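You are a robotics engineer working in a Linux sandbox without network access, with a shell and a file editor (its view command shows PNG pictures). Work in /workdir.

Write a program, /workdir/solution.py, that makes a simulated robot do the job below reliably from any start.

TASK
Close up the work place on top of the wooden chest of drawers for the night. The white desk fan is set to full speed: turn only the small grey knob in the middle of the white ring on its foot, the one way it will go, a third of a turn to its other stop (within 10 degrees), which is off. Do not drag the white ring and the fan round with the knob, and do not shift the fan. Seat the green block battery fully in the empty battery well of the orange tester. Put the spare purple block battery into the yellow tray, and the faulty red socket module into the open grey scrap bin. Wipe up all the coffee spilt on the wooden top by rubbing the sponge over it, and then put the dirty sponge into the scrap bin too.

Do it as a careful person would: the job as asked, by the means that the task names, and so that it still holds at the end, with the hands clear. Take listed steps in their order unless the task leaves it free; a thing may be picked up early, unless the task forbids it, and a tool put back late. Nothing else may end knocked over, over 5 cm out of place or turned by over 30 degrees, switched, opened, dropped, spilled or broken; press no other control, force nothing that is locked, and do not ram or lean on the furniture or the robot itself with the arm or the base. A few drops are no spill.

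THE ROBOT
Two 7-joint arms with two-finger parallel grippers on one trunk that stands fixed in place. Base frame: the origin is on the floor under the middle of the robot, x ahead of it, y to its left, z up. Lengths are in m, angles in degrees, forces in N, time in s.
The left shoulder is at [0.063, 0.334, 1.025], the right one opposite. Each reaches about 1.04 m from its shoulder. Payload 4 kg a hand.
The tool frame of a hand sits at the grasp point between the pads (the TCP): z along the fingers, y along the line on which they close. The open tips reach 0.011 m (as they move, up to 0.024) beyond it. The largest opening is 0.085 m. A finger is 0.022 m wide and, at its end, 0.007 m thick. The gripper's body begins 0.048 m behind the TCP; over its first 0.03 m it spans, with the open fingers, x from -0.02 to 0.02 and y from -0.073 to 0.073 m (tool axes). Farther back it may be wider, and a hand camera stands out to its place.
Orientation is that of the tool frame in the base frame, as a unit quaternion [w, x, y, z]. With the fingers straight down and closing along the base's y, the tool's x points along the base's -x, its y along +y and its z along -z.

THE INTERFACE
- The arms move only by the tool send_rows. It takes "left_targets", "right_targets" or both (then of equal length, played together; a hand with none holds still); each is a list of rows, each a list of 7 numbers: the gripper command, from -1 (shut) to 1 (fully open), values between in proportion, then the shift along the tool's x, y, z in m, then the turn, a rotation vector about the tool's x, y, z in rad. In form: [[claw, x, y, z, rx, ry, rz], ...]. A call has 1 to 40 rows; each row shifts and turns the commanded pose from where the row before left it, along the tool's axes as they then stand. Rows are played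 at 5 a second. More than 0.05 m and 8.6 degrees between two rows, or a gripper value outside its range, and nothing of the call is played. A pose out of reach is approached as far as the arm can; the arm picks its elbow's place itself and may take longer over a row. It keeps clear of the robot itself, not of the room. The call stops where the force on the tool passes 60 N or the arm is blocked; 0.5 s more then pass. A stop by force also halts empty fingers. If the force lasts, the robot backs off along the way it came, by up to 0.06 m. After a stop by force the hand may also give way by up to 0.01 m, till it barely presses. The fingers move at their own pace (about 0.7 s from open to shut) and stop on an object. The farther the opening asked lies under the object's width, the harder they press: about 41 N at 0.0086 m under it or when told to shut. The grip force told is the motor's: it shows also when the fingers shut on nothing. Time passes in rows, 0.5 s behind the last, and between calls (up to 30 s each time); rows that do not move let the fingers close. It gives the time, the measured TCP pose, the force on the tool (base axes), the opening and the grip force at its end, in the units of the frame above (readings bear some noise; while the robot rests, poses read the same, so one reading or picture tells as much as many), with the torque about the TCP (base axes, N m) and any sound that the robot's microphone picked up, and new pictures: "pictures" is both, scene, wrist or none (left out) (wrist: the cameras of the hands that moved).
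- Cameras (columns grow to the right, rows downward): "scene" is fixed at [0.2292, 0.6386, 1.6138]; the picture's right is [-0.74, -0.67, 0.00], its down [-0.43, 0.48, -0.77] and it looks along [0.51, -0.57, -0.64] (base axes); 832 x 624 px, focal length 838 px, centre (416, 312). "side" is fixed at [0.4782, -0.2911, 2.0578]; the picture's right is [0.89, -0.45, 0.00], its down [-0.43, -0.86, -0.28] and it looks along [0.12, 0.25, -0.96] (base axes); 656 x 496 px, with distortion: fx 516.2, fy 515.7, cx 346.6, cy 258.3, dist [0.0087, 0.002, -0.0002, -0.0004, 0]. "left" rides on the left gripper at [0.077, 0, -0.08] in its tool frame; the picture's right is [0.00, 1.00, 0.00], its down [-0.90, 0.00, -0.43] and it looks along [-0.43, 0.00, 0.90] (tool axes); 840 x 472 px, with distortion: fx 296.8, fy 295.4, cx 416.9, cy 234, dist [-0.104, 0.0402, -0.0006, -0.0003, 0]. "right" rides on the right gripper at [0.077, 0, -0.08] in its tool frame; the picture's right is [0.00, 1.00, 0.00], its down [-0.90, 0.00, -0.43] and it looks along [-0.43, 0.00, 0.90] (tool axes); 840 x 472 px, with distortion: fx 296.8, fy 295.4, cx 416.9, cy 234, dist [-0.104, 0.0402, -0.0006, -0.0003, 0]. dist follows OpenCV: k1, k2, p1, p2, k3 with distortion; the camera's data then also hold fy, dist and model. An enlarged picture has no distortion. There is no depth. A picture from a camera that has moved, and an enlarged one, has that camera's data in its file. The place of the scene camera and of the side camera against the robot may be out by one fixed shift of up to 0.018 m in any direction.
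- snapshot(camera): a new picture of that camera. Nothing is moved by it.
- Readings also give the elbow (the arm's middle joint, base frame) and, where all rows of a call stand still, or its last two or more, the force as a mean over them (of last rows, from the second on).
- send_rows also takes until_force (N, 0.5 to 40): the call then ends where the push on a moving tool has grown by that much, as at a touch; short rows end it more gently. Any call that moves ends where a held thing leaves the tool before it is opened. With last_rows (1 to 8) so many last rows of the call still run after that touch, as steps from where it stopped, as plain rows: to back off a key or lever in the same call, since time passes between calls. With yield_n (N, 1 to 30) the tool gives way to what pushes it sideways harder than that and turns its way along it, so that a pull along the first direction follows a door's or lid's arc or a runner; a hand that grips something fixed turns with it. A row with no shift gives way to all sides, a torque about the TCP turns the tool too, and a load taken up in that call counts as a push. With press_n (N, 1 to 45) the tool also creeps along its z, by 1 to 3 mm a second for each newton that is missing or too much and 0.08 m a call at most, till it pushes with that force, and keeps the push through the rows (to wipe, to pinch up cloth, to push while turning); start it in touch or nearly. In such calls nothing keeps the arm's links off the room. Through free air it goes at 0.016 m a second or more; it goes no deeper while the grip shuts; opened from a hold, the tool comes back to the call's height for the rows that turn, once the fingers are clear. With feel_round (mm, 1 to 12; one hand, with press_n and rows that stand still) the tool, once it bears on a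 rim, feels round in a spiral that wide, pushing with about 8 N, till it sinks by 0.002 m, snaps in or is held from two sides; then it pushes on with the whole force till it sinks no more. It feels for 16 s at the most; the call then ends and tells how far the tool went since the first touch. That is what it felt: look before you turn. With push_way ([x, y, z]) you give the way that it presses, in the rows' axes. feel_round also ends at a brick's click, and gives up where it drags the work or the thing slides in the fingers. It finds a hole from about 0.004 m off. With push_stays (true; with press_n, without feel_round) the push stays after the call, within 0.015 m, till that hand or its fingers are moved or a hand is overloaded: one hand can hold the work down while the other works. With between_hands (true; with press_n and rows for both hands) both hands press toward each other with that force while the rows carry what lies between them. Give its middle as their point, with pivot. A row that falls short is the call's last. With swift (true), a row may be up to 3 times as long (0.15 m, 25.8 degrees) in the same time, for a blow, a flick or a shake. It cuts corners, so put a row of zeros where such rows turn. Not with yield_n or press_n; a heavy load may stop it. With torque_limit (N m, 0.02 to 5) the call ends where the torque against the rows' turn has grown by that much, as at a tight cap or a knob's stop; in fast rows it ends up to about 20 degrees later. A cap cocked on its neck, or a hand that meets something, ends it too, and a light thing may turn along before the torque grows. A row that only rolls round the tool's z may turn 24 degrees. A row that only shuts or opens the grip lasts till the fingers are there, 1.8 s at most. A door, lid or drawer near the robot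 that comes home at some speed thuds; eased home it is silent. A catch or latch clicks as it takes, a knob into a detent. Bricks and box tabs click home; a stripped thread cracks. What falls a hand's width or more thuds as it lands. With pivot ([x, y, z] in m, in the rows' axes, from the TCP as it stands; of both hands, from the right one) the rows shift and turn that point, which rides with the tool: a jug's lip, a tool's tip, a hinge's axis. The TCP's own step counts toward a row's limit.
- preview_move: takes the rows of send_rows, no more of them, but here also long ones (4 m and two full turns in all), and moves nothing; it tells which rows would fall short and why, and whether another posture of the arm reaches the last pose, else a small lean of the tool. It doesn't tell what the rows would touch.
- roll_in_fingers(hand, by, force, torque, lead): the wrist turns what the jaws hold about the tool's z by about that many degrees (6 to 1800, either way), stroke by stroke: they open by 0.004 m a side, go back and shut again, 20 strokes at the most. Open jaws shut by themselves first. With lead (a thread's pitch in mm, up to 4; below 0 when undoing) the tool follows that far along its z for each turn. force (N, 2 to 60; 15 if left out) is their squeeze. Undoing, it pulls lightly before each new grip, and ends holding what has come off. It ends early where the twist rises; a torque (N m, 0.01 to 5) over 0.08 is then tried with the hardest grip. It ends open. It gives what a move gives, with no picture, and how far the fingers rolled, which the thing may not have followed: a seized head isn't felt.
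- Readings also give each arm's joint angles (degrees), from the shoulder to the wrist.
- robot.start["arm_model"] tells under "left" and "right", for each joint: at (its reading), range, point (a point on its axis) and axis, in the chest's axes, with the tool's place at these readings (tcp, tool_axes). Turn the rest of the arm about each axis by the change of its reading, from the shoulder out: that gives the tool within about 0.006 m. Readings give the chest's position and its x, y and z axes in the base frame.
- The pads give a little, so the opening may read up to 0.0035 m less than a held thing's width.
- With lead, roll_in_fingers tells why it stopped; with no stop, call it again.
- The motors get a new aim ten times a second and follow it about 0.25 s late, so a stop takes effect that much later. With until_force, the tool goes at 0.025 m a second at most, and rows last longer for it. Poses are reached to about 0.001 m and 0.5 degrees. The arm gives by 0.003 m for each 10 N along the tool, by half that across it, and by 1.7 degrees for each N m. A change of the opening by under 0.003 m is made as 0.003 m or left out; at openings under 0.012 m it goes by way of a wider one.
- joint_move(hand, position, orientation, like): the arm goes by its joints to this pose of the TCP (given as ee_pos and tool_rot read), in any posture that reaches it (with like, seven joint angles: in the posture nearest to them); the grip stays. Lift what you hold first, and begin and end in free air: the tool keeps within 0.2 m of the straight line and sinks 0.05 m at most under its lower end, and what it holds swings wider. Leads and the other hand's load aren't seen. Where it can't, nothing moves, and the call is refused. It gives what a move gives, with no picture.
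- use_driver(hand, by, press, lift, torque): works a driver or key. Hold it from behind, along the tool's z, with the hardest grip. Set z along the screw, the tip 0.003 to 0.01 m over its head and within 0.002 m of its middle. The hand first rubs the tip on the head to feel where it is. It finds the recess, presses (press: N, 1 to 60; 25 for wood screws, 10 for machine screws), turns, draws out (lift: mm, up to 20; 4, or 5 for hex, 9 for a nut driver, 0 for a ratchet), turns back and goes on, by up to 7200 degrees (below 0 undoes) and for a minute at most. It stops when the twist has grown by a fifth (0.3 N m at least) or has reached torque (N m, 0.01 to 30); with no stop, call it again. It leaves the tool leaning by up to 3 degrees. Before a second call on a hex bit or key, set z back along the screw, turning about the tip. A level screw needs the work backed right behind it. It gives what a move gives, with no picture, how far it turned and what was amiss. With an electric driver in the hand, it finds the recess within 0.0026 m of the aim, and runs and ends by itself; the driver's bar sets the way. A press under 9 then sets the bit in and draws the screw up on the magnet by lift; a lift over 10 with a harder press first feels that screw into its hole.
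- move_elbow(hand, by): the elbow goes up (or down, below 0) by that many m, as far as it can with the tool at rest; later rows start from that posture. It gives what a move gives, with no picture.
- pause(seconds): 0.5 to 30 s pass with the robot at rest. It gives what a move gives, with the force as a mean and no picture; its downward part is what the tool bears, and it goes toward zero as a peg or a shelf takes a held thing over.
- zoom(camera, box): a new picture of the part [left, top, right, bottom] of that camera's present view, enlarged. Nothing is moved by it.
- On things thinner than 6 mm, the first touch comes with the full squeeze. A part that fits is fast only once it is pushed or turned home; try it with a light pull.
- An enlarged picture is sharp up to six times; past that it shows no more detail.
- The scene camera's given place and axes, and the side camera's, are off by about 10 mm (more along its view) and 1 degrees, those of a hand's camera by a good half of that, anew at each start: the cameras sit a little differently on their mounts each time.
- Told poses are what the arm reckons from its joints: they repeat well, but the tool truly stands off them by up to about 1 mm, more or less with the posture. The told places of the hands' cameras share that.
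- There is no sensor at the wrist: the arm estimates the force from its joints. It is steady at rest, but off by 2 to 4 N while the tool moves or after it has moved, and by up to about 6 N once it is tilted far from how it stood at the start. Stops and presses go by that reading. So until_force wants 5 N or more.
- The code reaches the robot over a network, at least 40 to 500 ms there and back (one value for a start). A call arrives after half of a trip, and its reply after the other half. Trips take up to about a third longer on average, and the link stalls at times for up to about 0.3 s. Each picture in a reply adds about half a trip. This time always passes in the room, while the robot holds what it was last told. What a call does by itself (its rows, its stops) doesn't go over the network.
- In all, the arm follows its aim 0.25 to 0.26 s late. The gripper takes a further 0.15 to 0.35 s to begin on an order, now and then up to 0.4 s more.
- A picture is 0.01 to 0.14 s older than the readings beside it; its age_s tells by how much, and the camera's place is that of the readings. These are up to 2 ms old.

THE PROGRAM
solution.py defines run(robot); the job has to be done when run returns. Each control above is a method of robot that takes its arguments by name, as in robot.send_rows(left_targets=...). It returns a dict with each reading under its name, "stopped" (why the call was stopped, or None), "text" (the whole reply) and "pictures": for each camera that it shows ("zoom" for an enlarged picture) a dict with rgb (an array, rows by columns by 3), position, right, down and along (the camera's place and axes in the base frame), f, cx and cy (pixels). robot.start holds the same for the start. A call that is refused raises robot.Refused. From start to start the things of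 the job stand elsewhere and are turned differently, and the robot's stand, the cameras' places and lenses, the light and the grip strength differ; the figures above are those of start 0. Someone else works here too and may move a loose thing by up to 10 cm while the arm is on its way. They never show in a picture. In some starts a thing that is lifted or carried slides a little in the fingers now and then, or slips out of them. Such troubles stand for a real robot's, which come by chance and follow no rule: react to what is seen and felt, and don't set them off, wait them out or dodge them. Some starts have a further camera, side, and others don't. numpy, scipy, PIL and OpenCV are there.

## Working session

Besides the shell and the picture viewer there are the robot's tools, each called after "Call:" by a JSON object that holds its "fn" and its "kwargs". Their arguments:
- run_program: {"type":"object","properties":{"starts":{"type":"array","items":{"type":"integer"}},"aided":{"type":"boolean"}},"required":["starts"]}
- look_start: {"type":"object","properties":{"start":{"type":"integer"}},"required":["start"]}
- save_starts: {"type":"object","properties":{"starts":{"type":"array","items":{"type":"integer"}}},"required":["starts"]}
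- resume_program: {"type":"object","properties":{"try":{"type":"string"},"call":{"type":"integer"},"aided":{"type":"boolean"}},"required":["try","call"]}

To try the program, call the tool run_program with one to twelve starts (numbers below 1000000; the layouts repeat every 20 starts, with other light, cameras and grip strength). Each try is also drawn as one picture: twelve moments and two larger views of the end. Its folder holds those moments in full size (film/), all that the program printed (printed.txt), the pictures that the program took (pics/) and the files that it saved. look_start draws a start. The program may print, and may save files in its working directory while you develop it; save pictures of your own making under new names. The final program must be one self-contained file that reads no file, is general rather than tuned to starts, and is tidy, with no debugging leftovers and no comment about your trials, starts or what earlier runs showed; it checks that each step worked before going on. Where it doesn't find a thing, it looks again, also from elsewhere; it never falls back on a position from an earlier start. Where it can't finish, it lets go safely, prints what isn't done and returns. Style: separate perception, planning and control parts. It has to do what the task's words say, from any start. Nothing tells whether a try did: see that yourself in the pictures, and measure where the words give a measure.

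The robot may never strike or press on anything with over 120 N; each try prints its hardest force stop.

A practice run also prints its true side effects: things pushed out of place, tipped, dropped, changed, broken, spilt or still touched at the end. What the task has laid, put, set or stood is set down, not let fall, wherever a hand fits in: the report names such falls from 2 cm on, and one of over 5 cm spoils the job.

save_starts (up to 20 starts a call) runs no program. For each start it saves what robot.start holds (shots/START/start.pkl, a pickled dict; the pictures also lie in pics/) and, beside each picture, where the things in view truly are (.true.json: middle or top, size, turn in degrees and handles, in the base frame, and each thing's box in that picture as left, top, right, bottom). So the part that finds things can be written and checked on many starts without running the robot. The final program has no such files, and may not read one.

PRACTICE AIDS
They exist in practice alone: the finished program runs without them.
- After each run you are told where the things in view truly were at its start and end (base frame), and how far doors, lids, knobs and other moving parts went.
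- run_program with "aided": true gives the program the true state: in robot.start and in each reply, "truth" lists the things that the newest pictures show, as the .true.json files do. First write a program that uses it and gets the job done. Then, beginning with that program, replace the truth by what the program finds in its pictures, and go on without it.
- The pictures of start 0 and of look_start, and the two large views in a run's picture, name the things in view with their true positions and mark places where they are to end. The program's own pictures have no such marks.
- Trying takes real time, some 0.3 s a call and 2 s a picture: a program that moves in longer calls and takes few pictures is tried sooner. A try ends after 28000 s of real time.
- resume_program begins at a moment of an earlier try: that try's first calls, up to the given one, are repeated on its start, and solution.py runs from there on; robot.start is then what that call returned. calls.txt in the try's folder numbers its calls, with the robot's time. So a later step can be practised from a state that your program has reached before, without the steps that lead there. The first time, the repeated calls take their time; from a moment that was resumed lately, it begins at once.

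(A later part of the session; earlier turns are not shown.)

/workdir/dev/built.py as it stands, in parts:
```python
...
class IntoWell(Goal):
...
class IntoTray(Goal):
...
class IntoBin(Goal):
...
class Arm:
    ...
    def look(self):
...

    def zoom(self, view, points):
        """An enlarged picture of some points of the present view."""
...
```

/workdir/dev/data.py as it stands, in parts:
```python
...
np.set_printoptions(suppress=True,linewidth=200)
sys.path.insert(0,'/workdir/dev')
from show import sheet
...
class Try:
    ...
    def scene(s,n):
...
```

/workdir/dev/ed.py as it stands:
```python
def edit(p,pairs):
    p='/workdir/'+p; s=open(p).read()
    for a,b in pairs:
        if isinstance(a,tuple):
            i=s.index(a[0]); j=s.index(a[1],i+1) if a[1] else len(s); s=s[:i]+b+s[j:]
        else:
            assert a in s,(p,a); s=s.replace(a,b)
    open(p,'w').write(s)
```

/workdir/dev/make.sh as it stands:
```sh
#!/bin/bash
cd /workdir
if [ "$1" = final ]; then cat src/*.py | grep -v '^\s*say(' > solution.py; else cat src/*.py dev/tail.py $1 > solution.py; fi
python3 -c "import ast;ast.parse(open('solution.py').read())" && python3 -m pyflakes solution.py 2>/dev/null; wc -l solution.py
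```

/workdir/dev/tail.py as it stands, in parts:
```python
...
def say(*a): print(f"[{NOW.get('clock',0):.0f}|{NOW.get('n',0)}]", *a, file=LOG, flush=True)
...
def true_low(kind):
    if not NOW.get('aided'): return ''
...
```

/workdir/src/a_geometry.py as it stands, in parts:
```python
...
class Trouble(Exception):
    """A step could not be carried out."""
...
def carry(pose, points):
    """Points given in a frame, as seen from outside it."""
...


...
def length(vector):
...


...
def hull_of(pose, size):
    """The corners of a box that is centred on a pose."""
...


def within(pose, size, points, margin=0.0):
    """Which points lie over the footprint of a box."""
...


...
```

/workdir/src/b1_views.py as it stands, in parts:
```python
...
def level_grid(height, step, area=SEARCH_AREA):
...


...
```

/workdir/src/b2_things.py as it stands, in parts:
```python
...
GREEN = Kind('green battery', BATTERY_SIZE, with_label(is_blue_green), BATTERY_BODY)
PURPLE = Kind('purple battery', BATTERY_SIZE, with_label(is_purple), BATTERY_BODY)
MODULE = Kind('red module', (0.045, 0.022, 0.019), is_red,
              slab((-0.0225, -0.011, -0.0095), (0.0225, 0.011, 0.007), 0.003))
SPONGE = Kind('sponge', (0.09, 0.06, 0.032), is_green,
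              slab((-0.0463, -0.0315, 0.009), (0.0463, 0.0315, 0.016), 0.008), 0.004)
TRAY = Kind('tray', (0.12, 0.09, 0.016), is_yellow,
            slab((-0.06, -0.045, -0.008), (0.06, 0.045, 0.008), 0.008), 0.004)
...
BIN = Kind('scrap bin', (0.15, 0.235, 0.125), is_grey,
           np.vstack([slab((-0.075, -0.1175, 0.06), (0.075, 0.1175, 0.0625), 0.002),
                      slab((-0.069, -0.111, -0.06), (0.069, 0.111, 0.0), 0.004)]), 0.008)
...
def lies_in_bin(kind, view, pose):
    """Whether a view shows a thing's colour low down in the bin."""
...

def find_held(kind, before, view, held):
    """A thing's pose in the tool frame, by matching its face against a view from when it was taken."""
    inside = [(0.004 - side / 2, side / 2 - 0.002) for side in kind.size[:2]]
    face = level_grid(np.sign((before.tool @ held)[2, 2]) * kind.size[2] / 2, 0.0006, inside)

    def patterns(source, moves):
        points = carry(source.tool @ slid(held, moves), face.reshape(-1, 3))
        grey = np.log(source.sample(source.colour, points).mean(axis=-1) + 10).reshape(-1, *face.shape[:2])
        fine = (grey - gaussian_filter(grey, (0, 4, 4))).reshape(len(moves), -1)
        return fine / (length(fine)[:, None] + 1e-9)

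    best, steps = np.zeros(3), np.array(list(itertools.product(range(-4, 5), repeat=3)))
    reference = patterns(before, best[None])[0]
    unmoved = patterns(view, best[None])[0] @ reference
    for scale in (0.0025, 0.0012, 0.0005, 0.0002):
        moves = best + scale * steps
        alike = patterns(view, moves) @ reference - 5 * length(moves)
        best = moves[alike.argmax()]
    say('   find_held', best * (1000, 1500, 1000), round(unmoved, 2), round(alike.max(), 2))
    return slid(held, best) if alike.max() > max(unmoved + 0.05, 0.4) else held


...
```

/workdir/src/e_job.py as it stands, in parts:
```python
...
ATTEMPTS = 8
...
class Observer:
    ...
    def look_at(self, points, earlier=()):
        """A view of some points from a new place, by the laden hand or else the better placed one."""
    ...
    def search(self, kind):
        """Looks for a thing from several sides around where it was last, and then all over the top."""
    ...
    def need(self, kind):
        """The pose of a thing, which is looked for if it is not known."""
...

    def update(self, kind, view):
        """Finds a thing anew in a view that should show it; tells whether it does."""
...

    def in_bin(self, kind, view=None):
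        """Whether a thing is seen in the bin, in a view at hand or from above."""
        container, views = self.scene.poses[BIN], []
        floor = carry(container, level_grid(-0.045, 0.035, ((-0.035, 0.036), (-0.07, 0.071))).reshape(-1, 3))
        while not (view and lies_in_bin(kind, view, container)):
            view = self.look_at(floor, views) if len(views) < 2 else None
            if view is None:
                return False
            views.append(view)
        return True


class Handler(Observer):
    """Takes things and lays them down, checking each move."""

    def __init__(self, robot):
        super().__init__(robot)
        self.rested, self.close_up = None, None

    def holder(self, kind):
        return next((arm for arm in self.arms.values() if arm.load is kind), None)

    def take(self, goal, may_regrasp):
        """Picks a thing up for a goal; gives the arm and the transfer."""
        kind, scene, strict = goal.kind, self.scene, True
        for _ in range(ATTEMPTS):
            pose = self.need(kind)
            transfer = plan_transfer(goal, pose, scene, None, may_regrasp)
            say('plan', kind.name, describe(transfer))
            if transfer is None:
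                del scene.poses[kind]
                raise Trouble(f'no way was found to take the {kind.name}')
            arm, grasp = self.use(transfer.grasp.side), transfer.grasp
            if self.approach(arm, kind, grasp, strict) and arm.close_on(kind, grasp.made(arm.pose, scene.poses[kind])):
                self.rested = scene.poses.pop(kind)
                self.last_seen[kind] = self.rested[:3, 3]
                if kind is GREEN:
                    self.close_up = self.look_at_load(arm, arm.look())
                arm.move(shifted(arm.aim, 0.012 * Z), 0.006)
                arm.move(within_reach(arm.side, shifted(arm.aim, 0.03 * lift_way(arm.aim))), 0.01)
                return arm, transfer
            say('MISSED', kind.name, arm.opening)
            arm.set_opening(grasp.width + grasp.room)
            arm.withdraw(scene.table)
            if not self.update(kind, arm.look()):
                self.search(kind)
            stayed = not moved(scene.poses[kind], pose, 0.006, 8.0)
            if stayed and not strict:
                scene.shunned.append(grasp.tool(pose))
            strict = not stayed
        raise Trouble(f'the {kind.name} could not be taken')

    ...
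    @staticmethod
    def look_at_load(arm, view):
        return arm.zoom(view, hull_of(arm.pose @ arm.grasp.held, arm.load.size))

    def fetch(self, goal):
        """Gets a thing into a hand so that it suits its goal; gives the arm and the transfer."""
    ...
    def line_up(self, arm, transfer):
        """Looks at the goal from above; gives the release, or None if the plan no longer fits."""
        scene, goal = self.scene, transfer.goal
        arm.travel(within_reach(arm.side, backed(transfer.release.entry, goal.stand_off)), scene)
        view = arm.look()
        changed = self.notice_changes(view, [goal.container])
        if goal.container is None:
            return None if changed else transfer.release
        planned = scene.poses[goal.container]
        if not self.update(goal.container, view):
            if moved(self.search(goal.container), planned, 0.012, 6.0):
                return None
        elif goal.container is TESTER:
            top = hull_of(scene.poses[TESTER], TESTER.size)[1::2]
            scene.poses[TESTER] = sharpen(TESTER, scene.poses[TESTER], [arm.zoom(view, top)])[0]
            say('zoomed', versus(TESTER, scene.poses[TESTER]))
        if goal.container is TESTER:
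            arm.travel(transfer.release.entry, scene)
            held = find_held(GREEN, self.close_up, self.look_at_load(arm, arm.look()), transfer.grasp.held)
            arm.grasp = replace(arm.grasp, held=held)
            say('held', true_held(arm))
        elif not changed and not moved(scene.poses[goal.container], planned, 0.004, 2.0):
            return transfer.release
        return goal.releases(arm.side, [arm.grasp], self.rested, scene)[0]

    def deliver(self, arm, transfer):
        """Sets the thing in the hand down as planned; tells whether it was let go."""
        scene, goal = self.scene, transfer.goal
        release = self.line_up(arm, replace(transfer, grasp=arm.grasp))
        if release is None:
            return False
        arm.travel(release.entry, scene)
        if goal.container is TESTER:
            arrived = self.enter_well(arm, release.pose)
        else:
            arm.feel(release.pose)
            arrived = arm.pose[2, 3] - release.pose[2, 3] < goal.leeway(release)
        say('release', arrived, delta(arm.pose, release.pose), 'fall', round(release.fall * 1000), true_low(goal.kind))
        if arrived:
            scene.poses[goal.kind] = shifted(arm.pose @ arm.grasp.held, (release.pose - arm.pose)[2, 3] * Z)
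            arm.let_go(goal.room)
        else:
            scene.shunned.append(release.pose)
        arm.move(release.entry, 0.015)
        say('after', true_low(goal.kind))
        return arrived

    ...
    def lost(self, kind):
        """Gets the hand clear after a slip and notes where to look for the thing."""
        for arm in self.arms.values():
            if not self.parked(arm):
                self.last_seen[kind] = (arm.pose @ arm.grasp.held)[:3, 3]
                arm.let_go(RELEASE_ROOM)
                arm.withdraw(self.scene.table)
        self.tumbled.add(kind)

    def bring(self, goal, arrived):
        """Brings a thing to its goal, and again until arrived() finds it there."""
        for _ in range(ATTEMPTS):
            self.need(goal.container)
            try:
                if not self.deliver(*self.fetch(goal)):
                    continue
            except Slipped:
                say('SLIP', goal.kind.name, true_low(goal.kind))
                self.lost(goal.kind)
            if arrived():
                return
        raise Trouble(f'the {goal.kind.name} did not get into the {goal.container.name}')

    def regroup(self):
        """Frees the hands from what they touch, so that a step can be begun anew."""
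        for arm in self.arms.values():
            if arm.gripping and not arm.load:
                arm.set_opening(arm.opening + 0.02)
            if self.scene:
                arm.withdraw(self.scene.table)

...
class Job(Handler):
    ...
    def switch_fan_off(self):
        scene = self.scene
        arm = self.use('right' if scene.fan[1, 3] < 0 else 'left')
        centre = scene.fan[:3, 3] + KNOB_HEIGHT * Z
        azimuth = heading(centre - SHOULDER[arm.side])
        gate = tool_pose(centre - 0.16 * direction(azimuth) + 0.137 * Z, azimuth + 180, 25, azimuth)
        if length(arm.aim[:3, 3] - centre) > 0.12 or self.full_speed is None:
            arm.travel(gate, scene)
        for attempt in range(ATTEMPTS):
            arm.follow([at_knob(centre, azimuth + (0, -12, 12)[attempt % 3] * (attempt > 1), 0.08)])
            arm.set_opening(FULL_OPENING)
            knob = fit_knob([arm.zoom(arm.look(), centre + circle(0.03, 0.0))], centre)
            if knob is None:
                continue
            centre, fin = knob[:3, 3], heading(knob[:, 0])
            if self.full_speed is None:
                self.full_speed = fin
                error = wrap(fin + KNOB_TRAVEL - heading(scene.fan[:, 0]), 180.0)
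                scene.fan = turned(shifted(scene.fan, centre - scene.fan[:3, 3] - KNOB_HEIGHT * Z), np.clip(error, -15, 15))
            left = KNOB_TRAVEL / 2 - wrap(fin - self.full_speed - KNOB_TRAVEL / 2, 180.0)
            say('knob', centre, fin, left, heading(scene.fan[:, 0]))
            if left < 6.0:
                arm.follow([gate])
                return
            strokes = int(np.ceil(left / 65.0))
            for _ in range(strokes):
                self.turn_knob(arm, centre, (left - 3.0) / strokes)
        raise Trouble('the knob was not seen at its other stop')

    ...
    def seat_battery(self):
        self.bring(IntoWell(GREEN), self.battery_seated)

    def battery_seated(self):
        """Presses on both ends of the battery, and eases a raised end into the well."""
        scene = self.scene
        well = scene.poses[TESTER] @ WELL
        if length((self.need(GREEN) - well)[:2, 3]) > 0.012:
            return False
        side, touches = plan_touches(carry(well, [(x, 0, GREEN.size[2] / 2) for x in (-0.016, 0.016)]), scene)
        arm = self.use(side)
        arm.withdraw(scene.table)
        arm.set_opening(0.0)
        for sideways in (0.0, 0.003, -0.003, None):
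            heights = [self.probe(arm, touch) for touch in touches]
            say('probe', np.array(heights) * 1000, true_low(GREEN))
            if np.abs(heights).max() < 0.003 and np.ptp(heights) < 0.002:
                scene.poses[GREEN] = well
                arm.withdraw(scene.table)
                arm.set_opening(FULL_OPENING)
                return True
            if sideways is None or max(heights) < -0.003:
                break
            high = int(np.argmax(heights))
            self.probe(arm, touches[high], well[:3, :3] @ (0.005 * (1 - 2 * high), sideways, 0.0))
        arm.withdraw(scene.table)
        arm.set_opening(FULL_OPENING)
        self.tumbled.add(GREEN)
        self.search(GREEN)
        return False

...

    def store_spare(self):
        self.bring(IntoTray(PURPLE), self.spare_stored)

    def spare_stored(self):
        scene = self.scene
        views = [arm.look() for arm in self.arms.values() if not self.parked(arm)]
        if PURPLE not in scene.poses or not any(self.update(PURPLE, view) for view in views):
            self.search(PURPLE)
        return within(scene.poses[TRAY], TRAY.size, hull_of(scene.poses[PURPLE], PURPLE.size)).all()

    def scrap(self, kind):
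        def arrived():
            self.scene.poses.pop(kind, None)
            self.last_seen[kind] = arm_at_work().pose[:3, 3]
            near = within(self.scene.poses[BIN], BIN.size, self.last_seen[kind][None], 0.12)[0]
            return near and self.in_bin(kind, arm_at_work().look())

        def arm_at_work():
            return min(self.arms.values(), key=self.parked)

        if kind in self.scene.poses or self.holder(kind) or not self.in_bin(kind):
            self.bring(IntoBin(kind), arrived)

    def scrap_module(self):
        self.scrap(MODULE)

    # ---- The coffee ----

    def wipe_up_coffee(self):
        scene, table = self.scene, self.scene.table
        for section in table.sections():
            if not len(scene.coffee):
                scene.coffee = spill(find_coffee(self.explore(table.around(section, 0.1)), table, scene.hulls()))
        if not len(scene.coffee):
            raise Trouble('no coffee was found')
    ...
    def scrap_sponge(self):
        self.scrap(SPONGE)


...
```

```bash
("    return cost + [grasp.cost for grasp in grasps]","    return cost + scene.misgivings(tools) + [grasp.cost for grasp in grasps]"),
("def flat_releases(side, kind, grasps, places, place_costs, solids, rise, room=RELEASE_ROOM, tries=40):","def flat_releases(goal, side, grasps, places, place_costs, scene, rise):"),
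('''    releases = []
    for grasp in grasps:
        tools = places @ inverse(grasp.held)
        cost = place_costs + np.maximum(strain(side, tools), strain(side, shifted(tools, rise * Z)))
        best = np.argsort(cost)[:tries]
''','''    releases, solids = [], scene.solids([goal.kind])
    for grasp in grasps:
        tools = places @ inverse(grasp.held)
        cost = place_costs + scene.misgivings(tools) + np.maximum(strain(side, tools), strain(side, shifted(tools, rise * Z)))
        best = np.argsort(cost)[:40]
'''),
("working_spheres(kind, grasp.width, room)\n        for share","working_spheres(goal.kind, grasp.width, goal.room)\n        for share"),
('''    container = None

    def __init__(self, kind):
        self.kind = kind
''','''    container, room, stand_off = None, RELEASE_ROOM, 0.06

    def __init__(self, kind):
        self.kind = kind

    def leeway(self, release):
        """How far above its release the hand may let go if it meets something on the way."""
        return 0.014
'''),
("    container = TESTER\n","    container, room = TESTER, 0.006\n"),
("flat_releases(side, self.kind, grasps, over[None], 0.0, scene.solids([self.kind]), 0.025, 0.006)","flat_releases(self, side, grasps, over[None], 0.0, scene, 0.025)"),
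("        solids, tray = scene.solids([self.kind]), scene.poses[TRAY]\n","        tray = scene.poses[TRAY]\n"),
("flat_releases(side, self.kind, grasps, places[room > 0], 0.5 * (0.01 - room[room > 0]), solids, 0.03)","flat_releases(self, side, grasps, places[room > 0], 0.5 * (0.01 - room[room > 0]), scene, 0.03)"),
("flat_releases(side, self.kind, grasps, self.places, self.costs, scene.solids([self.kind]), 0.04)","flat_releases(self, side, grasps, self.places, self.costs, scene, 0.04)"),
('''    container = BIN
''','''    container, stand_off = BIN, 0.02

    def grasps(self, pose):
        flat = grasps_of(self.kind, pose, (0.011,), (75, 88), (1,)) if self.kind is SPONGE else []
        return grasps_of(self.kind, pose) + flat

    def leeway(self, release):
        return max(0.04 - release.fall, 0.008)
'''),
("                    costs += efforts\n","                    costs += efforts + scene.misgivings(tools)\n"),
("    ways, solids = [], scene.solids([kind])\n","    ways = []\n"),
("tried, solids)[0]","tried, scene)[0]"),
("[way.grasp], scene.solids([kind]))[:, 0]","[way.grasp], scene)[:, 0]"),
('''def plan_transfer(''','''def plan_set_down(kind, rested, scene, grasp):
    """Lays a held thing on a free spot, on the face on which it rested."""
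    places = free_places(kind, rested[:3, 3], scene)
    rise = np.abs(rested[2, :3]) @ kind.size / 2 - kind.size[2] / 2
    found = transfers(OntoTable(kind, places @ frame(rise * Z, rested[:3, :3]), 0.0), [grasp], rested, scene)
    if not found:
        raise Trouble(f'no place was found to lay the {kind.name} down')
    return found[0]


def plan_transfer('''),
])
open('/workdir/src/c_planning.py','a').write('''

# ---- Touching and turning ----

def plan_touches(points, scene):
    """The hand, and its poses, whose shut fingertips touch two points with one edge."""
    options, spheres = [], hand_spheres(0.0)
    for side, half_turn, pitch in itertools.product(SIDES, (0, 180), (-16, -8, 8, 16)):
        rotation = spin(Z, heading(points[1] - points[0]) + half_turn) @ FINGERS_DOWN @ spin(Y, pitch)
        edge = rotation @ (-0.011 * np.sign(rotation[2, 0]), 0.0, fingertip(0.0))
        tools = frame(points - edge, rotation)
        raised = shifted(tools, 0.022 * Z)
        cost = np.maximum(strain(side, tools), strain(side, raised)).max() + 2e-4 * abs(pitch)
        options.append((cost + tightness(clearance(shifted(tools, 0.005 * Z), spheres, scene.solids([GREEN]))).max(), side, tools))
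    cost, side, tools = min(options, key=lambda option: option[0])
    if cost == np.inf:
        raise Trouble('the battery in the well cannot be reached')
    return side, tools


def at_knob(centre, way, back=0.0):
    """The tool pose, almost level and under the fan's head, in which the pads lie beside the knob."""
    return backed(tool_pose(centre + 0.017 * Z, way + 180, 68, way), 0.012 + back)
''')
edit('dev/t4.py',[("co,_=S.find_coffee","co=S.find_coffee")])
edit('dev/tail.py',[("np.arccos(-t.release.pose[2,2])","np.arccos(min(1,-t.release.pose[2,2]))"),
("    j = NOW['job']; a = [a for a in j.arms.values() if a.mount is mount][0]\n","    j = NOW['job']\n    if not hasattr(j, 'scene'): return\n    a = [a for a in j.arms.values() if a.mount is mount][0]\n"),
("pic={**picture,","hidden=hidden, pic={**picture,")])
edit('dev/data.py',[("S.hand_outline(e['w']),e['gains']); v.e=e","e.get('hidden') or S.hand_outline(e['w']),e['gains']); v.e=e"),("S.delta=lambda *a:None","S.delta=S.versus=S.describe=S.true_low=S.true_held=lambda *a:None")])
E
dev/make.sh; (python3 dev/t8.py 6 3 0 10 & python3 dev/t8.py 14 12 2 1; wait) 2>&1 | tail -20
```

```text
2348 solution.py
14 r w26 p7 L7 c5 f0 0s | r w26 p30 L30 c11 f0 0s | l w22 p30 L39 c70 f36 1s | l w60 p12 L12 c6 f0 1s | *l l w60 p88 L37 c32 f2 1s
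6 *r r w26 p7 L7 c5 f0 0s | r w26 p30 L30 c10 f0 0s | *r l w22 p30 L42 c73 f37 1s | l w60 p12 L12 c6 f0 1s | *l l w60 p88 L48 c101 f43 1s
12 *r r w26 p7 L7 c5 f0 0s | r w26 p30 L30 c8 f0 0s | *r l w22 p30 L40 c51 f27 2s | l w60 p0 L0 c6 f0 1s | *l l w60 p75 L33 c50 f20 1s
3 r w26 p7 L7 c5 f0 0s | l w48 p45 L45 c23 f0 1s | *r l w22 p45 L44 c56 f28 1s | l w60 p0 L0 c6 f0 1s | *l l w60 p75 L35 c31 f2 1s
0 r w26 p7 L7 c5 f0 0s | *r r w26 p30 L30 c8 f0 1s | l w22 p0 L36 c10 f2 1s | l w60 p0 L0 c6 f0 1s | l w60 p30 L26 c16 f2 0s
2 r w26 p7 L7 c5 f0 0s | r w26 p30 L30 c10 f0 0s | l w22 p30 L40 c40 f20 2s | l w60 p12 L12 c6 f0 1s | l w60 p60 L31 c34 f14 1s
10 r w26 p7 L7 c6 f0 0s | r w26 p30 L30 c10 f0 0s | l w22 p45 L39 c48 f24 1s | l w60 p12 L12 c6 f0 1s | *l l w60 p75 L33 c29 f3 1s
1 *r r w26 p7 L7 c5 f0 0s | r w26 p30 L30 c9 f0 0s | l w22 p0 L40 c8 f2 1s | r w60 p24 L24 c13 f0 2s | l w60 p30 L31 c15 f2 1s
```

```bash
cd /workdir; python3 - <<'E'
import sys; sys.path.insert(0,'/workdir/dev')
from ed import edit
edit('src/e_job.py',[
(('    def in_bin(self','class Handler'),'''    def glance(self):
        """A view by the hand that is at work, from where it stands."""
        return min(self.arms.values(), key=self.parked).look()

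    def seen_in_bin(self, kind):
        container, views = self.scene.poses[BIN], [self.glance()]
        floor = carry(container, level_grid(-0.045, 0.035, ((-0.035, 0.036), (-0.07, 0.071))).reshape(-1, 3))
        while not lies_in_bin(kind, views[-1], container):
            views.append(self.look_at(floor, views) if len(views) < 3 else None)
            if views[-1] is None:
                return False
        return True


'''),
("self.close_up = self.look_at_load(arm, arm.look())","self.close_up = self.look_at_load(arm), arm.grasp.held"),
('''    def look_at_load(arm, view):
        return arm.zoom(view, hull''','''    def look_at_load(arm):
        return arm.zoom(arm.look(), hull'''),
('''            held = find_held(GREEN, self.close_up, self.look_at_load(arm, arm.look()), transfer.grasp.held)
            arm.grasp = replace(arm.grasp, held=held)
''','''            arm.grasp = replace(arm.grasp, held=find_held(GREEN, *self.close_up, self.look_at_load(arm)))
'''),
("self.line_up(arm, replace(transfer, grasp=arm.grasp))","self.line_up(arm, transfer)"),
('''        """Sets the thing in the hand down as planned; tells whether it was let go."""''','''        """Sets the thing in the hand down as planned, or keeps it if the way is not free."""'''),
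('''        if release is None:
            return False
''','''        if release is None:
            return
'''),
('''true_low(goal.kind))
        return arrived
''','''true_low(goal.kind))
'''),
(('    def bring(self','    def regroup'),'''    def bring(self, goal, arrived):
        """Brings a thing to its goal, and again until arrived(kind) finds it there."""
        for _ in range(ATTEMPTS):
            try:
                self.need(goal.container)
                if not self.holder(goal.kind) and arrived(goal.kind):
                    return
                self.deliver(*self.fetch(goal))
            except Slipped:
                say('SLIP', goal.kind.name, true_low(goal.kind))
                self.lost(goal.kind)
        raise Trouble(f'the {goal.kind.name} did not get into the {goal.container.name}')

'''),
("        if length(arm.aim[:3, 3] - centre) > 0.12 or self.full_speed is None:","        if length(arm.aim[:3, 3] - centre) > 0.12:"),
("self.bring(IntoWell(GREEN), self.battery_seated)","self.bring(IntoWell(GREEN), self.seated)"),
("def battery_seated(self):","def seated(self, kind):"),
("self.need(GREEN) - well","self.need(kind) - well"),
("GREEN.size[2] / 2) for x","kind.size[2] / 2) for x"),
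("scene.poses[GREEN] = well","scene.poses[kind] = well"),
('''        self.tumbled.add(GREEN)
        self.search(GREEN)
''','''        self.tumbled.add(kind)
        self.search(kind)
'''),
(('    def store_spare','    # ---- The coffee'),'''    def store_spare(self):
        self.bring(IntoTray(PURPLE), self.in_tray)

    def in_tray(self, kind):
        tray = self.scene.poses[TRAY]
        if within(tray, TRAY.size, self.need(kind)[None, :3, 3])[0] and not self.update(kind, self.glance()):
            self.search(kind)
        return within(tray, TRAY.size, hull_of(self.scene.poses[kind], kind.size)).all()

    def scrap_module(self):
        self.bring(IntoBin(MODULE), self.in_bin)

    def in_bin(self, kind):
        def over_bin(place, margin=0.0):
            return within(poses[BIN], BIN.size, place[None], margin)[0]

        poses = self.scene.poses
        if kind in poses and over_bin(poses[kind][:3, 3]):
            self.last_seen[kind] = poses.pop(kind)[:3, 3]
        if kind not in poses and over_bin(self.last_seen.get(kind, poses[BIN][:3, 3]), 0.1) and self.seen_in_bin(kind):
            return True
        return over_bin(self.need(kind)[:3, 3])

'''),
("        self.scrap(SPONGE)","        self.bring(IntoBin(SPONGE), self.in_bin)"),
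])
edit('src/b2_things.py',[("def find_held(kind, before, view, held):","def find_held(kind, before, held, view):")])
E
dev/make.sh
```

```text
2344 solution.py
```

Call:
{"fn": "run_program", "kwargs": {"starts": [146,141,143,154,152,147], "aided": true}}

```text
start 146: the program ran to its end; ended at 750 s after 459 calls; force stops 0; side effects: red module was dropped, not set down; socket module was let fall 6 cm into its place; sponge was let fall 4 cm into its place; picture: runs/013_start146/film.png
truly, at the start (base frame, m): desk fan speed dial middle [0.747, -0.413, 0.887], turned to 120.0 degrees (shut 0.0, open 120.0); block battery middle [0.615, -0.35, 0.848], turned 5.0 degrees; battery well top [0.731, -0.115, 0.86], turned 180.0 degrees; block battery middle [0.609, -0.237, 0.848], turned -55.0 degrees; parts tray middle [0.89, -0.07, 0.848], turned -90.0 degrees; socket module middle [0.758, -0.201, 0.849], turned 77.0 degrees; scrap bin middle [0.956, 0.163, 0.902], turned 177.0 degrees; sponge middle [0.664, 0.292, 0.856]; tester switch middle [0.674, -0.074, 0.881], slid to 0.0 (shut 0.0, open 0.016)
truly, at the end (base frame, m): desk fan speed dial middle [0.747, -0.413, 0.887], turned to 0.0 degrees (shut 0.0, open 120.0); block battery middle [0.718, -0.118, 0.877], turned 179.0 degrees; battery well top [0.731, -0.117, 0.86], turned 179.0 degrees; block battery middle [0.904, -0.094, 0.85], turned 35.0 degrees; parts tray middle [0.89, -0.07, 0.848], turned -90.0 degrees; socket module middle [0.993, 0.142, 0.853], turned 23.0 degrees; scrap bin middle [0.958, 0.162, 0.902], turned 177.0 degrees; sponge middle [0.943, 0.239, 0.876]; desk fan vanes middle [0.774, -0.421, 1.105], turned to 474230.2 degrees (shut 0.0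, open 180.0); kitchen scale tare button middle [0.634, 0.415, 0.859], slid to -0.0 (shut 0.0, open 0.002); kitchen scale middle [0.72, 0.47, 0.849], turned -90.0 degrees; desk fan middle [0.814, -0.432, 1.039], turned -105.0 degrees; tester switch middle [0.674, -0.075, 0.881], slid to 0.0 (shut 0.0, open 0.016)
truly, parts that move: desk fan speed dial turns from 0 (shut) to 120 (open) degrees: 120 at the start, -0 to 120 on the way, 0 at the end; tester switch slides from 0 (shut) to 16 (open) mm: 0 at the start, 0 to 0 on the way, 0 at the end; desk fan vanes turns from 0 (shut) to 180 (open) degrees: 103091 at the start, 103091 to 474230 on the way, 474230 at the end; kitchen scale tare button slides from 0 (shut) to 2 (open) mm: -0 at the start, -0 to -0 on the way, -0 at the end; top left drawer unit drawer slides from 0 (shut) to 353 (open) mm: 0 at the start, 0 to 0 on the way, 0 at the end; top right drawer unit drawer slides from 0 (shut) to 353 (open) mm: 0 at the start, 0 to 0 on the way, 0 at the end; silver terminal screw turns from 0 (shut) to 720 (open) degrees: 0 at the start, 0 to 0 on the way, 0 at the end; brass terminal screw turns from 0 (shut) to 720 (open) degrees: 0 at the start, 0 to 0 on the way, 0 at the end
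Not done: seat the green battery in the tester (no way was found to take the green battery).

start 141: the program ran to its end; ended at 502 s after 336 calls; force stops 0; side effects: none; picture: runs/013_start141/film.png
truly, at the start (base frame, m): desk fan speed dial middle [0.697, -0.463, 0.887], turned to 120.0 degrees (shut 0.0, open 120.0); block battery middle [0.622, -0.218, 0.848], turned -5.0 degrees; battery well top [0.681, -0.165, 0.86], turned 180.0 degrees; block battery middle [0.68, -0.055, 0.848], turned 89.0 degrees; parts tray middle [0.84, -0.12, 0.848], turned -90.0 degrees; socket module middle [0.597, -0.026, 0.849], turned 168.0 degrees; scrap bin middle [0.865, 0.096, 0.902], turned 105.0 degrees; sponge middle [0.599, 0.192, 0.856]; kitchen scale tare button middle [0.584, 0.365, 0.859], slid to -0.0 (shut 0.0, open 0.002)
truly, at the end (base frame, m): desk fan speed dial middle [0.697, -0.463, 0.887], turned to 0.1 degrees (shut 0.0, open 120.0); block battery middle [0.681, -0.164, 0.868], turned -180.0 degrees; battery well top [0.681, -0.165, 0.86], turned -180.0 degrees; block battery middle [0.852, -0.145, 0.85], turned 44.0 degrees; parts tray middle [0.84, -0.12, 0.848], turned -90.0 degrees; socket module middle [0.949, 0.108, 0.853], turned 145.0 degrees; scrap bin middle [0.865, 0.096, 0.902], turned 105.0 degrees; sponge middle [0.848, 0.083, 0.876]; desk fan vanes middle [0.724, -0.471, 1.105], turned to 495636.5 degrees (shut 0.0, open 180.0); kitchen scale tare button middle [0.584, 0.365, 0.859], slid to -0.0 (shut 0.0, open 0.002); kitchen scale middle [0.67, 0.42, 0.849], turned -90.0 degrees; desk fan middle [0.764, -0.482, 1.039], turned -105.0 degrees; tester switch middle [0.624, -0.124, 0.881],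 slid to 0.0 (shut 0.0, open 0.016); continuity tester middle [0.65, -0.14, 0.861], turned -180.0 degrees
truly, parts that move: desk fan speed dial turns from 0 (shut) to 120 (open) degrees: 120 at the start, 0 to 120 on the way, 0.1 at the end; kitchen scale tare button slides from 0 (shut) to 2 (open) mm: -0 at the start, -0 to -0 on the way, -0 at the end; desk fan vanes turns from 0 (shut) to 180 (open) degrees: 102964 at the start, 102964 to 495636 on the way, 495636 at the end; tester switch slides from 0 (shut) to 16 (open) mm: 0 at the start, 0 to 0 on the way, 0 at the end; top left drawer unit drawer slides from 0 (shut) to 353 (open) mm: 0 at the start, 0 to 0 on the way, 0 at the end; brass terminal screw turns from 0 (shut) to 720 (open) degrees: 0 at the start, 0 to 0 on the way, 0 at the end; silver terminal screw turns from 0 (shut) to 720 (open) degrees: 0 at the start, 0 to 0 on the way, 0 at the end; top right drawer unit drawer slides from 0 (shut) to 353 (open) mm: 0 at the start, 0 to 0 on the way, 0 at the end
Not done: seat the green battery in the tester (no way was found to take the green battery).

start 143: the program ran to its end; ended at 388 s after 205 calls; force stops 0; side effects: socket module was let fall 4 cm into its place; sponge was let fall 3 cm into its place; picture: runs/013_start143/film.png
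truly, at the start (base frame, m): desk fan speed dial middle [0.697, -0.413, 0.887], turned to 120.0 degrees (shut 0.0, open 120.0); block battery middle [0.581, -0.347, 0.848], turned 107.0 degrees; battery well top [0.681, -0.115, 0.86], turned 180.0 degrees; block battery middle [0.735, -0.219, 0.848], turned -91.0 degrees; parts tray middle [0.84, -0.07, 0.848], turned -90.0 degrees; socket module middle [0.795, -0.21, 0.849], turned -90.0 degrees; scrap bin middle [0.917, 0.126, 0.902], turned 179.0 degrees; sponge middle [0.685, 0.247, 0.856]; tester switch middle [0.624, -0.074, 0.881], slid to 0.0 (shut 0.0, open 0.016); continuity tester middle [0.65, -0.09, 0.861], turned 180.0 degrees
truly, at the end (base frame, m): desk fan speed dial middle [0.697, -0.413, 0.887], turned to 0.0 degrees (shut 0.0, open 120.0); block battery middle [0.68, -0.115, 0.868], turned 180.0 degrees; battery well top [0.681, -0.115, 0.86], turned -180.0 degrees; block battery middle [0.859, -0.064, 0.85], turned -81.0 degrees; parts tray middle [0.84, -0.07, 0.848], turned -90.0 degrees; socket module middle [0.962, 0.135, 0.853], turned -33.0 degrees; scrap bin middle [0.918, 0.126, 0.902], turned 179.0 degrees; sponge middle [0.901, 0.125, 0.869]; desk fan vanes middle [0.724, -0.421, 1.105], turned to 446679.5 degrees (shut 0.0, open 180.0); kitchen scale tare button middle [0.584, 0.415, 0.859], slid to -0.0 (shut 0.0, open 0.002); desk fan middle [0.765, -0.431, 1.039], turned -105.0 degrees; kitchen scale middle [0.67, 0.47, 0.849], turned -90.0 degrees; tester switch middle [0.624, -0.074, 0.881], slid to 0.0 (shut 0.0, open 0.016); continuity tester middle [0.65, -0.09, 0.861], turned -180.0 degrees
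truly, parts that move: desk fan speed dial turns from 0 (shut) to 120 (open) degrees: 120 at the start, 0 to 120 on the way, 0 at the end; tester switch slides from 0 (shut) to 16 (open) mm: 0 at the start, 0 to 0 on the way, 0 at the end; desk fan vanes turns from 0 (shut) to 180 (open) degrees: 100648 at the start, 100648 to 446680 on the way, 446680 at the end; kitchen scale tare button slides from 0 (shut) to 2 (open) mm: -0 at the start, -0 to -0 on the way, -0 at the end; top left drawer unit drawer slides from 0 (shut) to 353 (open) mm: 0 at the start, 0 to 0 on the way, 0 at the end; top right drawer unit drawer slides from 0 (shut) to 353 (open) mm: 0 at the start, 0 to 0 on the way, 0 at the end; brass terminal screw turns from 0 (shut) to 720 (open) degrees: 0 at the start, 0 to 0 on the way, 0 at the end; silver terminal screw turns from 0 (shut) to 720 (open) degrees: 0 at the start, 0 to 0 on the way, 0 at the end

start 154: the program ran to its end; ended at 394 s after 252 calls; force stops 0; side effects: socket module was let fall 4 cm into its place; sponge was let fall 3 cm into its place; picture: runs/013_start154/film.png
truly, at the start (base frame, m): desk fan speed dial middle [0.747, -0.413, 0.887], turned to 120.0 degrees (shut 0.0, open 120.0); block battery middle [0.621, -0.286, 0.848], turned -155.0 degrees; battery well top [0.731, -0.115, 0.86], turned 180.0 degrees; block battery middle [0.734, -0.225, 0.848], turned -4.0 degrees; parts tray middle [0.89, -0.07, 0.848], turned -90.0 degrees; socket module middle [0.704, 0.026, 0.849], turned 118.0 degrees; scrap bin middle [0.95, 0.277, 0.902], turned -11.0 degrees; sponge middle [0.665, 0.315, 0.856]; tester switch middle [0.674, -0.074, 0.881], slid to 0.0 (shut 0.0, open 0.016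)
truly, at the end (base frame, m): desk fan speed dial middle [0.747, -0.413, 0.887], turned to 0.0 degrees (shut 0.0, open 120.0); block battery middle [0.73, -0.115, 0.868], turned 179.0 degrees; battery well top [0.731, -0.115, 0.86], turned -180.0 degrees; block battery middle [0.904, -0.046, 0.85], turned -33.0 degrees; parts tray middle [0.89, -0.07, 0.848], turned -90.0 degrees; socket module middle [0.997, 0.269, 0.853], turned 26.0 degrees; scrap bin middle [0.953, 0.277, 0.902], turned -11.0 degrees; sponge middle [0.942, 0.314, 0.86]; desk fan vanes middle [0.775, -0.42, 1.105], turned to 436020.6 degrees (shut 0.0, open 180.0); kitchen scale tare button middle [0.634, 0.415, 0.859], slid to -0.0 (shut 0.0, open 0.002); kitchen scale middle [0.72, 0.47, 0.849], turned -90.0 degrees; desk fan middle [0.815, -0.431, 1.039], turned -105.0 degrees; tester switch middle [0.674, -0.074, 0.881], slid to 0.0 (shut 0.0, open 0.016)
truly, parts that move: desk fan speed dial turns from 0 (shut) to 120 (open) degrees: 120 at the start, -0 to 120 on the way, 0 at the end; tester switch slides from 0 (shut) to 16 (open) mm: 0 at the start, 0 to 0 on the way, 0 at the end; desk fan vanes turns from 0 (shut) to 180 (open) degrees: 102712 at the start, 102712 to 436021 on the way, 436021 at the end; kitchen scale tare button slides from 0 (shut) to 2 (open) mm: -0 at the start, -0 to -0 on the way, -0 at the end; top left drawer unit drawer slides from 0 (shut) to 353 (open) mm: 0 at the start, 0 to 0 on the way, 0 at the end; brass terminal screw turns from 0 (shut) to 720 (open) degrees: 0 at the start, 0 to 0 on the way, 0 at the end; silver terminal screw turns from 0 (shut) to 720 (open) degrees: 0 at the start, 0 to 0 on the way, -0 at the end; top right drawer unit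 drawer slides from 0 (shut) to 353 (open) mm: 0 at the start, 0 to 0 on the way, 0 at the end

start 152: the program ran to its end; ended at 425 s after 275 calls; force stops 0; side effects: sponge was dropped, not set down; sponge was let fall 5 cm into its place; picture: runs/013_start152/film.png
truly, at the start (base frame, m): desk fan speed dial middle [0.697, -0.463, 0.887], turned to 120.0 degrees (shut 0.0, open 120.0); block battery middle [0.562, -0.367, 0.848], turned -15.0 degrees; battery well top [0.681, -0.165, 0.86], turned 180.0 degrees; block battery middle [0.676, -0.258, 0.848], turned 154.0 degrees; parts tray middle [0.84, -0.12, 0.848], turned -90.0 degrees; socket module middle [0.76, -0.059, 0.849], turned 53.0 degrees; scrap bin middle [0.92, 0.144, 0.902], turned 0.0 degrees; sponge middle [0.669, 0.204, 0.856]
truly, at the end (base frame, m): desk fan speed dial middle [0.697, -0.463, 0.887], turned to 0.0 degrees (shut 0.0, open 120.0); block battery middle [0.68, -0.165, 0.868], turned -180.0 degrees; battery well top [0.681, -0.165, 0.86], turned 180.0 degrees; block battery middle [0.854, -0.143, 0.85], turned -132.0 degrees; parts tray middle [0.84, -0.12, 0.848], turned -90.0 degrees; socket module middle [0.91, 0.146, 0.855], turned 10.0 degrees; scrap bin middle [0.92, 0.144, 0.902], turned 0.0 degrees; sponge middle [0.904, 0.172, 0.874]; desk fan vanes middle [0.724, -0.471, 1.105], turned to 441107.9 degrees (shut 0.0, open 180.0); kitchen scale tare button middle [0.584, 0.365, 0.859], slid to -0.0 (shut 0.0, open 0.002); kitchen scale middle [0.67, 0.42, 0.849], turned -90.0 degrees; desk fan middle [0.764, -0.482, 1.039], turned -105.0 degrees; tester switch middle [0.624, -0.124, 0.881], slid to 0.0 (shut 0.0, open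 0.016); continuity tester middle [0.65, -0.14, 0.861], turned 180.0 degrees; parts bin middle [0.7, 0.78, 1.16], turned -90.0 degrees
truly, parts that move: desk fan speed dial turns from 0 (shut) to 120 (open) degrees: 120 at the start, -0 to 120 on the way, 0 at the end; desk fan vanes turns from 0 (shut) to 180 (open) degrees: 105323 at the start, 105323 to 441108 on the way, 441108 at the end; tester switch slides from 0 (shut) to 16 (open) mm: 0 at the start, 0 to 0 on the way, 0 at the end; kitchen scale tare button slides from 0 (shut) to 2 (open) mm: -0 at the start, -0 to -0 on the way, -0 at the end; top left drawer unit drawer slides from 0 (shut) to 353 (open) mm: 0 at the start, 0 to 0 on the way, 0 at the end; brass terminal screw turns from 0 (shut) to 720 (open) degrees: 0 at the start, 0 to 0 on the way, 0 at the end; silver terminal screw turns from 0 (shut) to 720 (open) degrees: 0 at the start, 0 to 0 on the way, 0 at the end; top right drawer unit drawer slides from 0 (shut) to 353 (open) mm: 0 at the start, 0 to 0 on the way, 0 at the end
Not done: seat the green battery in the tester (no way was found to take the green battery).

start 147: the program ran to its end; ended at 458 s after 251 calls; force stops 0; side effects: none; picture: runs/013_start147/film.png
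truly, at the start (base frame, m): desk fan speed dial middle [0.697, -0.413, 0.887], turned to 120.0 degrees (shut 0.0, open 120.0); block battery middle [0.727, -0.006, 0.848], turned 6.0 degrees; battery well top [0.681, -0.115, 0.86], turned 180.0 degrees; block battery middle [0.799, -0.232, 0.848], turned -121.0 degrees; parts tray middle [0.84, -0.07, 0.848], turned -90.0 degrees; socket module middle [0.658, -0.004, 0.849], turned 32.0 degrees; scrap bin middle [0.903, 0.165, 0.902], turned -170.0 degrees; sponge middle [0.629, 0.306, 0.856]
truly, at the end (base frame, m): desk fan speed dial middle [0.697, -0.413, 0.887], turned to 0.0 degrees (shut 0.0, open 120.0); block battery middle [0.681, -0.116, 0.868], turned 179.0 degrees; battery well top [0.681, -0.115, 0.86], turned 180.0 degrees; block battery middle [0.859, -0.059, 0.85], turned -74.0 degrees; parts tray middle [0.84, -0.07, 0.848], turned -90.0 degrees; socket module middle [0.947, 0.165, 0.853], turned -163.0 degrees; scrap bin middle [0.903, 0.165, 0.902], turned -170.0 degrees; sponge middle [0.878, 0.185, 0.882]; desk fan vanes middle [0.724, -0.421, 1.105], turned to 451765.8 degrees (shut 0.0, open 180.0); kitchen scale tare button middle [0.584, 0.415, 0.859], slid to -0.0 (shut 0.0, open 0.002); desk fan middle [0.765, -0.432, 1.039], turned -105.0 degrees; kitchen scale middle [0.67, 0.47, 0.849], turned -90.0 degrees; tester switch middle [0.624, -0.074, 0.881], slid to 0.0 (shut 0.0, open 0.016); continuity tester middle [0.65, -0.09, 0.861], turned 180.0 degrees
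truly, parts that move: desk fan speed dial turns from 0 (shut) to 120 (open) degrees: 120 at the start, -0 to 120 on the way, 0 at the end; desk fan vanes turns from 0 (shut) to 180 (open) degrees: 104523 at the start, 104523 to 451766 on the way, 451766 at the end; tester switch slides from 0 (shut) to 16 (open) mm: 0 at the start, 0 to 0 on the way, 0 at the end; kitchen scale tare button slides from 0 (shut) to 2 (open) mm: -0 at the start, -0 to -0 on the way, -0 at the end; top left drawer unit drawer slides from 0 (shut) to 353 (open) mm: 0 at the start, 0 to 0 on the way, 0 at the end; brass terminal screw turns from 0 (shut) to 720 (open) degrees: 0 at the start, 0 to 0 on the way, -0 at the end; silver terminal screw turns from 0 (shut) to 720 (open) degrees: 0 at the start, 0 to 0 on the way, 0 at the end; top right drawer unit drawer slides from 0 (shut) to 353 (open) mm: 0 at the start, 0 to 0 on the way, 0 at the end
```

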